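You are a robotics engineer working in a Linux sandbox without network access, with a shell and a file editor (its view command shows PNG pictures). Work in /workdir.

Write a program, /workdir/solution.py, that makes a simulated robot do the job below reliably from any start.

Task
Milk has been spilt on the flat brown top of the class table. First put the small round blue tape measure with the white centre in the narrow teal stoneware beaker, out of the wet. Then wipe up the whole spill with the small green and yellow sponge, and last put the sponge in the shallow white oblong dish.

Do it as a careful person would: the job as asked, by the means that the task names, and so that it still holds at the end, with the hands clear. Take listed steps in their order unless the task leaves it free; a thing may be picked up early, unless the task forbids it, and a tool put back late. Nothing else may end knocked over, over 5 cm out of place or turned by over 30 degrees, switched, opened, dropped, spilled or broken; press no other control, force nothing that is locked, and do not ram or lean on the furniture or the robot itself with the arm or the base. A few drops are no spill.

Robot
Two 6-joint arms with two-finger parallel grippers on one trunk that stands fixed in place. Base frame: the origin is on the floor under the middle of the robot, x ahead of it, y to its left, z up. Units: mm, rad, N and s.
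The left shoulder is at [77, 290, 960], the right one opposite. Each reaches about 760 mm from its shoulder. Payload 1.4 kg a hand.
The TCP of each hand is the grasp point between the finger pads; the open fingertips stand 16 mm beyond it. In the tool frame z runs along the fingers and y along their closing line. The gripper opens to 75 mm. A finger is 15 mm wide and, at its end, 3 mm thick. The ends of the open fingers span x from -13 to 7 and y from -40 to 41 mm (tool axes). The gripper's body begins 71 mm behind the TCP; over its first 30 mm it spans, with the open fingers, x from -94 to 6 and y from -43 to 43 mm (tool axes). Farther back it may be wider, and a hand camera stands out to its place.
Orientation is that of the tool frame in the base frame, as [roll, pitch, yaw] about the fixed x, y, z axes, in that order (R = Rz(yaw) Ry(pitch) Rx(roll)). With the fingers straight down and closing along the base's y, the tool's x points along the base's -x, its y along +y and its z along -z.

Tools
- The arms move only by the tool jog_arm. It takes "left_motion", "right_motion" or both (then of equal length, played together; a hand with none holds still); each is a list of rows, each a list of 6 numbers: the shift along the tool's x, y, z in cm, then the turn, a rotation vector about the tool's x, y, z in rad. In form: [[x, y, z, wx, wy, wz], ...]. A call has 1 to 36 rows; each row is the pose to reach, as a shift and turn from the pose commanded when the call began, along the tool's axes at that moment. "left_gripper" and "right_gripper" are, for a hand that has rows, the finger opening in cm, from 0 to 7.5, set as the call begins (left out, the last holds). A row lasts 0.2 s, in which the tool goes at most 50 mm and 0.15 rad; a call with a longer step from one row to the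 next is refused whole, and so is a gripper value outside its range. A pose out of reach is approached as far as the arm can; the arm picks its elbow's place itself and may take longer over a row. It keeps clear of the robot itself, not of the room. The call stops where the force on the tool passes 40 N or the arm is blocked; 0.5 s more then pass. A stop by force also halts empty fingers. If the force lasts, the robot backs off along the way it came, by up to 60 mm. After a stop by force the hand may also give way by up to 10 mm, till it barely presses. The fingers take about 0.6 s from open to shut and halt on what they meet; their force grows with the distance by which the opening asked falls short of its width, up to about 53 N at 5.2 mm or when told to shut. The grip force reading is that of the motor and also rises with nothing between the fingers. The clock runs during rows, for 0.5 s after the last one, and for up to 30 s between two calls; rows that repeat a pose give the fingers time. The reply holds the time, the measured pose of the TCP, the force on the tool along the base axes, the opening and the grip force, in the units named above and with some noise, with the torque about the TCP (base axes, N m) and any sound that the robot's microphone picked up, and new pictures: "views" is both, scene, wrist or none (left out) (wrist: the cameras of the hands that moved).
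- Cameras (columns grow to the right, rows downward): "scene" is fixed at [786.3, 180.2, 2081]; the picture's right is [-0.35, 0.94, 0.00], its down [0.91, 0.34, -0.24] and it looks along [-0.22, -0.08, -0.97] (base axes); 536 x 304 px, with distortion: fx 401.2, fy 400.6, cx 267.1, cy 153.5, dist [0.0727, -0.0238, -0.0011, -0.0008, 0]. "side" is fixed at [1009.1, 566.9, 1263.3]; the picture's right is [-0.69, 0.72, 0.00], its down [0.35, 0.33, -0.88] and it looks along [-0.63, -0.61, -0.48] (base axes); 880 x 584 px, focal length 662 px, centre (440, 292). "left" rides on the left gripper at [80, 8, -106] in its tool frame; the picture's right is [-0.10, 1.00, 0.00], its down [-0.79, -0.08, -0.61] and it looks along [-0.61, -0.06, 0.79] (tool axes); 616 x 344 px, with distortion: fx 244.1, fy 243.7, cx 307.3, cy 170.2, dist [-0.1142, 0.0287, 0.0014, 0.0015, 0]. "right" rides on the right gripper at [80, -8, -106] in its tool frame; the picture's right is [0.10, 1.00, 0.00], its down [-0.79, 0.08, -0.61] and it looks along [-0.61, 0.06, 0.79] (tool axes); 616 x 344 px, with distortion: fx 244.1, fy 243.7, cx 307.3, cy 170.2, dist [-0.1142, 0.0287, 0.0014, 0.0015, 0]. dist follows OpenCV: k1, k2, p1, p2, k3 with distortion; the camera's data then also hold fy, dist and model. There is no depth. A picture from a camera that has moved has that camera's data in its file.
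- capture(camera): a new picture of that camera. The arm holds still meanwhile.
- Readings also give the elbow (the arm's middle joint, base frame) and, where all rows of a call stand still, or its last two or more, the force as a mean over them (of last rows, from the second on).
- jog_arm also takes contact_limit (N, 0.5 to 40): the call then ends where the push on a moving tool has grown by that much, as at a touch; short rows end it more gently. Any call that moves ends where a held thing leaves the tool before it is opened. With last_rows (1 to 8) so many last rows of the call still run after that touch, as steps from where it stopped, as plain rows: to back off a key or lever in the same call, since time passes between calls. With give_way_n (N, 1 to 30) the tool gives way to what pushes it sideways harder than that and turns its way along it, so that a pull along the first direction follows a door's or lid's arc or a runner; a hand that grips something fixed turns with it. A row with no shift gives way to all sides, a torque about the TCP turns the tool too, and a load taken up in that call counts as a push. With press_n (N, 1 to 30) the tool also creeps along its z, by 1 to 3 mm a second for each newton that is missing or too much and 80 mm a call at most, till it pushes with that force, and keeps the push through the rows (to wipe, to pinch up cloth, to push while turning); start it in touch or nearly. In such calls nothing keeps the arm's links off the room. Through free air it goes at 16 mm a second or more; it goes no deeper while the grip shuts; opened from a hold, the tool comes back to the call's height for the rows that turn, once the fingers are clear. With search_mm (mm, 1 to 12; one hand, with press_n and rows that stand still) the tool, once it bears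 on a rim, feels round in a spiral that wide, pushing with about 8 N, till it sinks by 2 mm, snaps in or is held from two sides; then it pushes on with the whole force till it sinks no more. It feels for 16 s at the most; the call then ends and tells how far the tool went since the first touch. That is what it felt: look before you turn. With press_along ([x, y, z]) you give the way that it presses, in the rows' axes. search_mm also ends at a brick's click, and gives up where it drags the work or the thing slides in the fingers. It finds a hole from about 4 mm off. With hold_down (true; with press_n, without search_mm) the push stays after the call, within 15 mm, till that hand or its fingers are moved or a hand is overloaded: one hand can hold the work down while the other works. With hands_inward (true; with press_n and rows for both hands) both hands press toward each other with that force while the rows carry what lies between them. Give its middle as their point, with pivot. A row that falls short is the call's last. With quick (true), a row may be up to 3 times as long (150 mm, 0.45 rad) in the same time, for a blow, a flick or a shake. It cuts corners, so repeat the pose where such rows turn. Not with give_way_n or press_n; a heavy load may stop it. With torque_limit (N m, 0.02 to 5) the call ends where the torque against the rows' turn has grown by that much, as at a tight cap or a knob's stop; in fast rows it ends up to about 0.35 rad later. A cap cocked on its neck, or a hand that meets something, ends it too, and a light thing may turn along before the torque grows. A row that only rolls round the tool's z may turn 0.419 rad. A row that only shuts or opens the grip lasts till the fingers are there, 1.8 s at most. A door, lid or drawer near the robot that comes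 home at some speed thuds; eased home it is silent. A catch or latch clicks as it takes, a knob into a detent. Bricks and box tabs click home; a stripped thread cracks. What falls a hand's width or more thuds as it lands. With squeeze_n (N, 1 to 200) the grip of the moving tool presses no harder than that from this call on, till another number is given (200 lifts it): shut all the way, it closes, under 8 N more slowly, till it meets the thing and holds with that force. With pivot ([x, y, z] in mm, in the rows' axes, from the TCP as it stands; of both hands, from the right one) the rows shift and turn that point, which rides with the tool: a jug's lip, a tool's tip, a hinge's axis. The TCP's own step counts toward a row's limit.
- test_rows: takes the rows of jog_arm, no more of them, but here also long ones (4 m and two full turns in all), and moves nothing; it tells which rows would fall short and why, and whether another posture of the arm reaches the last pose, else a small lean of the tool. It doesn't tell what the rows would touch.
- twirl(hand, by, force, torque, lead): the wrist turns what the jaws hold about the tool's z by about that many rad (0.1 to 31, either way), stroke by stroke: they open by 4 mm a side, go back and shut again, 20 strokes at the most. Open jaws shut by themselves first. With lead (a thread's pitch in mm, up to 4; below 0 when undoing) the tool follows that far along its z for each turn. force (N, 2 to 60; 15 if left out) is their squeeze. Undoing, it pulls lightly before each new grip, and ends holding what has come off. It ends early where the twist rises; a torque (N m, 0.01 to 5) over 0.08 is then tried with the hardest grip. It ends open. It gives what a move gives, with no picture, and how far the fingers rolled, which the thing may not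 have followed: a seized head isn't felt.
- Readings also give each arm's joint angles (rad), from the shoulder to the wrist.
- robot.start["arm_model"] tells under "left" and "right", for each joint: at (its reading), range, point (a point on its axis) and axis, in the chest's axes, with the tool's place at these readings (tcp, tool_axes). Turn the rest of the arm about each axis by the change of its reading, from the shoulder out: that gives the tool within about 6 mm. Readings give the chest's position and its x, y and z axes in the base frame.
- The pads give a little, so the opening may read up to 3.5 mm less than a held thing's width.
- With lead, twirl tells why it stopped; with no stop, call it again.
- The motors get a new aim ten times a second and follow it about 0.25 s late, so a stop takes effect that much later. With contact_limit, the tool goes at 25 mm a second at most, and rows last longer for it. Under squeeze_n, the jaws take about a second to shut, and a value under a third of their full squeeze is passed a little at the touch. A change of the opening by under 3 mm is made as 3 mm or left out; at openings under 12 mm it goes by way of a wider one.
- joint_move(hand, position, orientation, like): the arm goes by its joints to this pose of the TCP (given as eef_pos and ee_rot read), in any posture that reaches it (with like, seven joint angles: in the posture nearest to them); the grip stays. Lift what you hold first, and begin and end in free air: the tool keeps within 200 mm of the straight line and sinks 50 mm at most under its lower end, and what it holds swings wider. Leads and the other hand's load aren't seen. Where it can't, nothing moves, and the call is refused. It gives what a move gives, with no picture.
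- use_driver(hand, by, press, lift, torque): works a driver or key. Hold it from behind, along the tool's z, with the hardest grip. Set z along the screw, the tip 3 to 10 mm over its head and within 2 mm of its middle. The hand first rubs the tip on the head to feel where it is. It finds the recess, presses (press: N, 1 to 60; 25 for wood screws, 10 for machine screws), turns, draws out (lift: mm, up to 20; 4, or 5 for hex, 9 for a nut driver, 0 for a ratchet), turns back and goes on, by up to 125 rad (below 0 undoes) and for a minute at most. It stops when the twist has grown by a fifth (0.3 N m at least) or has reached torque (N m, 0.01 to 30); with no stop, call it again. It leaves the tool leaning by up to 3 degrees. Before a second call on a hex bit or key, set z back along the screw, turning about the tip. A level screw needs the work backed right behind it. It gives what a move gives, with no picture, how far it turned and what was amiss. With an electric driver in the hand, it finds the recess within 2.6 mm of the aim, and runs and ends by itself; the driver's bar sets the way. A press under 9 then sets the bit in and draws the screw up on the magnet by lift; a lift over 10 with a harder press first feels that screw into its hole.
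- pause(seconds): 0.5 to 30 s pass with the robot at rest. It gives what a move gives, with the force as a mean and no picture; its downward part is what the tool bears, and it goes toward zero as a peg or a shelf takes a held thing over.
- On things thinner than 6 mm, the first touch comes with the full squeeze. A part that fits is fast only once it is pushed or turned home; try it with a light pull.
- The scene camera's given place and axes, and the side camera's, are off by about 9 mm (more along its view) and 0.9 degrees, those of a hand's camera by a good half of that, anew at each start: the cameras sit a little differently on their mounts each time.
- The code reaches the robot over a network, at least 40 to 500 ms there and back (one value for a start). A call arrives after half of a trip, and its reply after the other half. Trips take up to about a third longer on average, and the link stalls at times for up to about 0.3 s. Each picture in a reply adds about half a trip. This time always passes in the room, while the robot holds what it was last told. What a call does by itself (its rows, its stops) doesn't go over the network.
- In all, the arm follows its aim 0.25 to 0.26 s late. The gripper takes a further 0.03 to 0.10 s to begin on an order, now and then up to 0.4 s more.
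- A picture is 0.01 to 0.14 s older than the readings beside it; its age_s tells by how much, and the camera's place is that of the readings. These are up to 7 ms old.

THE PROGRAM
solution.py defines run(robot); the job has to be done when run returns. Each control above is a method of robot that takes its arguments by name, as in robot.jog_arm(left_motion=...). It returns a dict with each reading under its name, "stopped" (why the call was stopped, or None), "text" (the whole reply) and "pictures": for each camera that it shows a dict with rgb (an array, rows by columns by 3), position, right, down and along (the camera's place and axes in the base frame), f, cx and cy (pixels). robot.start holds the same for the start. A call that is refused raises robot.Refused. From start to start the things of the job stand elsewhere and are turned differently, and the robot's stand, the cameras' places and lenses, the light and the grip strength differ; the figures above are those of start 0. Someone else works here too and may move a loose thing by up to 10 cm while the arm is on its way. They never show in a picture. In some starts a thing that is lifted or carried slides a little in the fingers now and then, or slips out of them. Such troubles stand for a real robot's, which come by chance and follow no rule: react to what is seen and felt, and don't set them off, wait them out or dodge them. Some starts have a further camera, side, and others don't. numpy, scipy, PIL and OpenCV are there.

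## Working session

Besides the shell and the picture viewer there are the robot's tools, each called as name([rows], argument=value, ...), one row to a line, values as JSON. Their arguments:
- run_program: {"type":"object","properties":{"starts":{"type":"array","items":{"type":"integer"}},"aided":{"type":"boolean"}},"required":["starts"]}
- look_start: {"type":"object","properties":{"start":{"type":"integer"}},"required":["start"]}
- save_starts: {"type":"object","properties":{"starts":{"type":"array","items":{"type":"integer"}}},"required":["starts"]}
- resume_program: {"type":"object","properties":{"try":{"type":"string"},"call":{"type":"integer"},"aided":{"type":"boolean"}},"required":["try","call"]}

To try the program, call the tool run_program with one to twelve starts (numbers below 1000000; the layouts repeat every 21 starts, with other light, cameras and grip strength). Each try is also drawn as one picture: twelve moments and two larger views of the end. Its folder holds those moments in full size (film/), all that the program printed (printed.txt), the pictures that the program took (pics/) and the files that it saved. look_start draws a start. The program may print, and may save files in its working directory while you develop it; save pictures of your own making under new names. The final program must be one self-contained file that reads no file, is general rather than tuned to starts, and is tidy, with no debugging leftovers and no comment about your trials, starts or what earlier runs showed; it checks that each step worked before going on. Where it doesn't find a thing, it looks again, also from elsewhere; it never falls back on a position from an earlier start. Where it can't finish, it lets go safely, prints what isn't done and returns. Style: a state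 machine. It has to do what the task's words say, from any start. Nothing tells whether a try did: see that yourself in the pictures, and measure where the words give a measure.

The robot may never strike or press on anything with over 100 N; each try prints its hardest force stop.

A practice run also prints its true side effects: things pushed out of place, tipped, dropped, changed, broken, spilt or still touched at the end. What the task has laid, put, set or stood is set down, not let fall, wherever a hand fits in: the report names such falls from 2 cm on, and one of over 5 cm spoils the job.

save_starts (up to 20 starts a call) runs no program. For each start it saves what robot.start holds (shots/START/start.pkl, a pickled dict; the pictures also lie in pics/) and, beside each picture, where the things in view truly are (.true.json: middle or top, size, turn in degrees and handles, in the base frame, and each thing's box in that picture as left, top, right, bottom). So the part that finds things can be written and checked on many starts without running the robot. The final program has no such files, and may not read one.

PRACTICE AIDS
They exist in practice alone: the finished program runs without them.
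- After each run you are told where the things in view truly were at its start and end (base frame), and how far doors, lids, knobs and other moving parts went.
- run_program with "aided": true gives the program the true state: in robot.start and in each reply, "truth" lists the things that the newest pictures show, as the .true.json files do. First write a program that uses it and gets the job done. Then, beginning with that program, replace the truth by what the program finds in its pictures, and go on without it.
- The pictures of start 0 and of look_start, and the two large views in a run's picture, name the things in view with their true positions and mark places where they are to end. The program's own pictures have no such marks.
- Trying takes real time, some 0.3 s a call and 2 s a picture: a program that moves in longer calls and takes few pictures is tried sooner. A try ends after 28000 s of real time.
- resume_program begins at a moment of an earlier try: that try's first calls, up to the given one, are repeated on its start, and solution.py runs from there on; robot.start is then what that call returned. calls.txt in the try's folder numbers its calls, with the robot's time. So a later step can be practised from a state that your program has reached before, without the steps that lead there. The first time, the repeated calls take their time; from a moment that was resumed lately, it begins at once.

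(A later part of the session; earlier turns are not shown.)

View /workdir/dev/s3006.png

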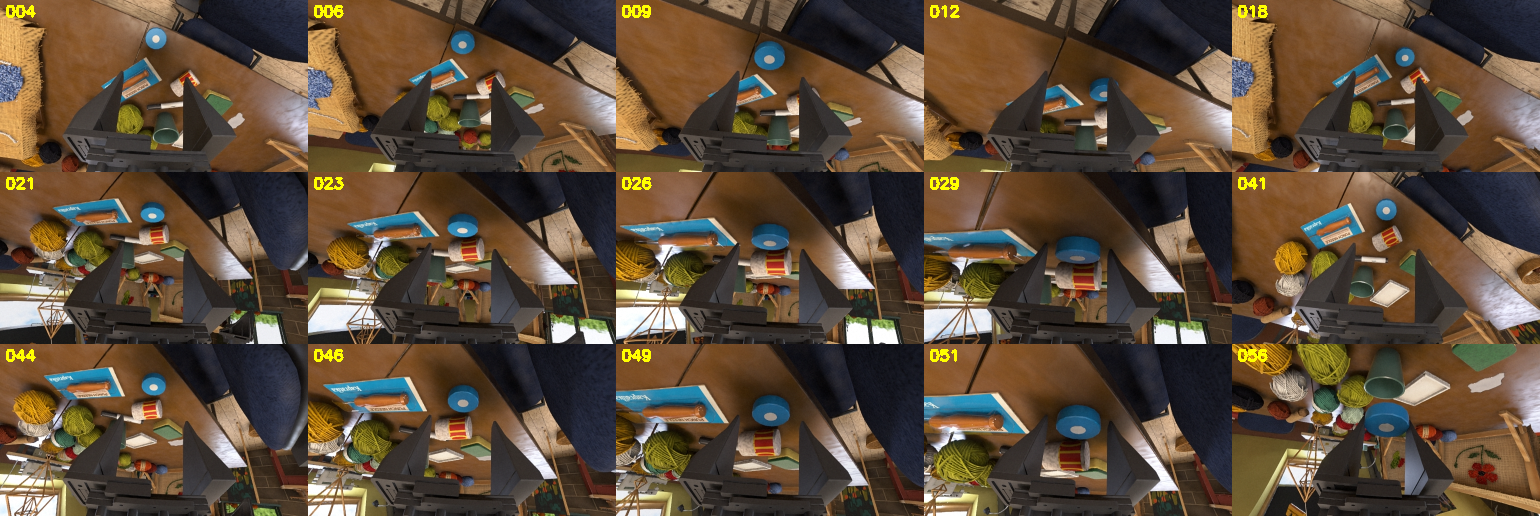

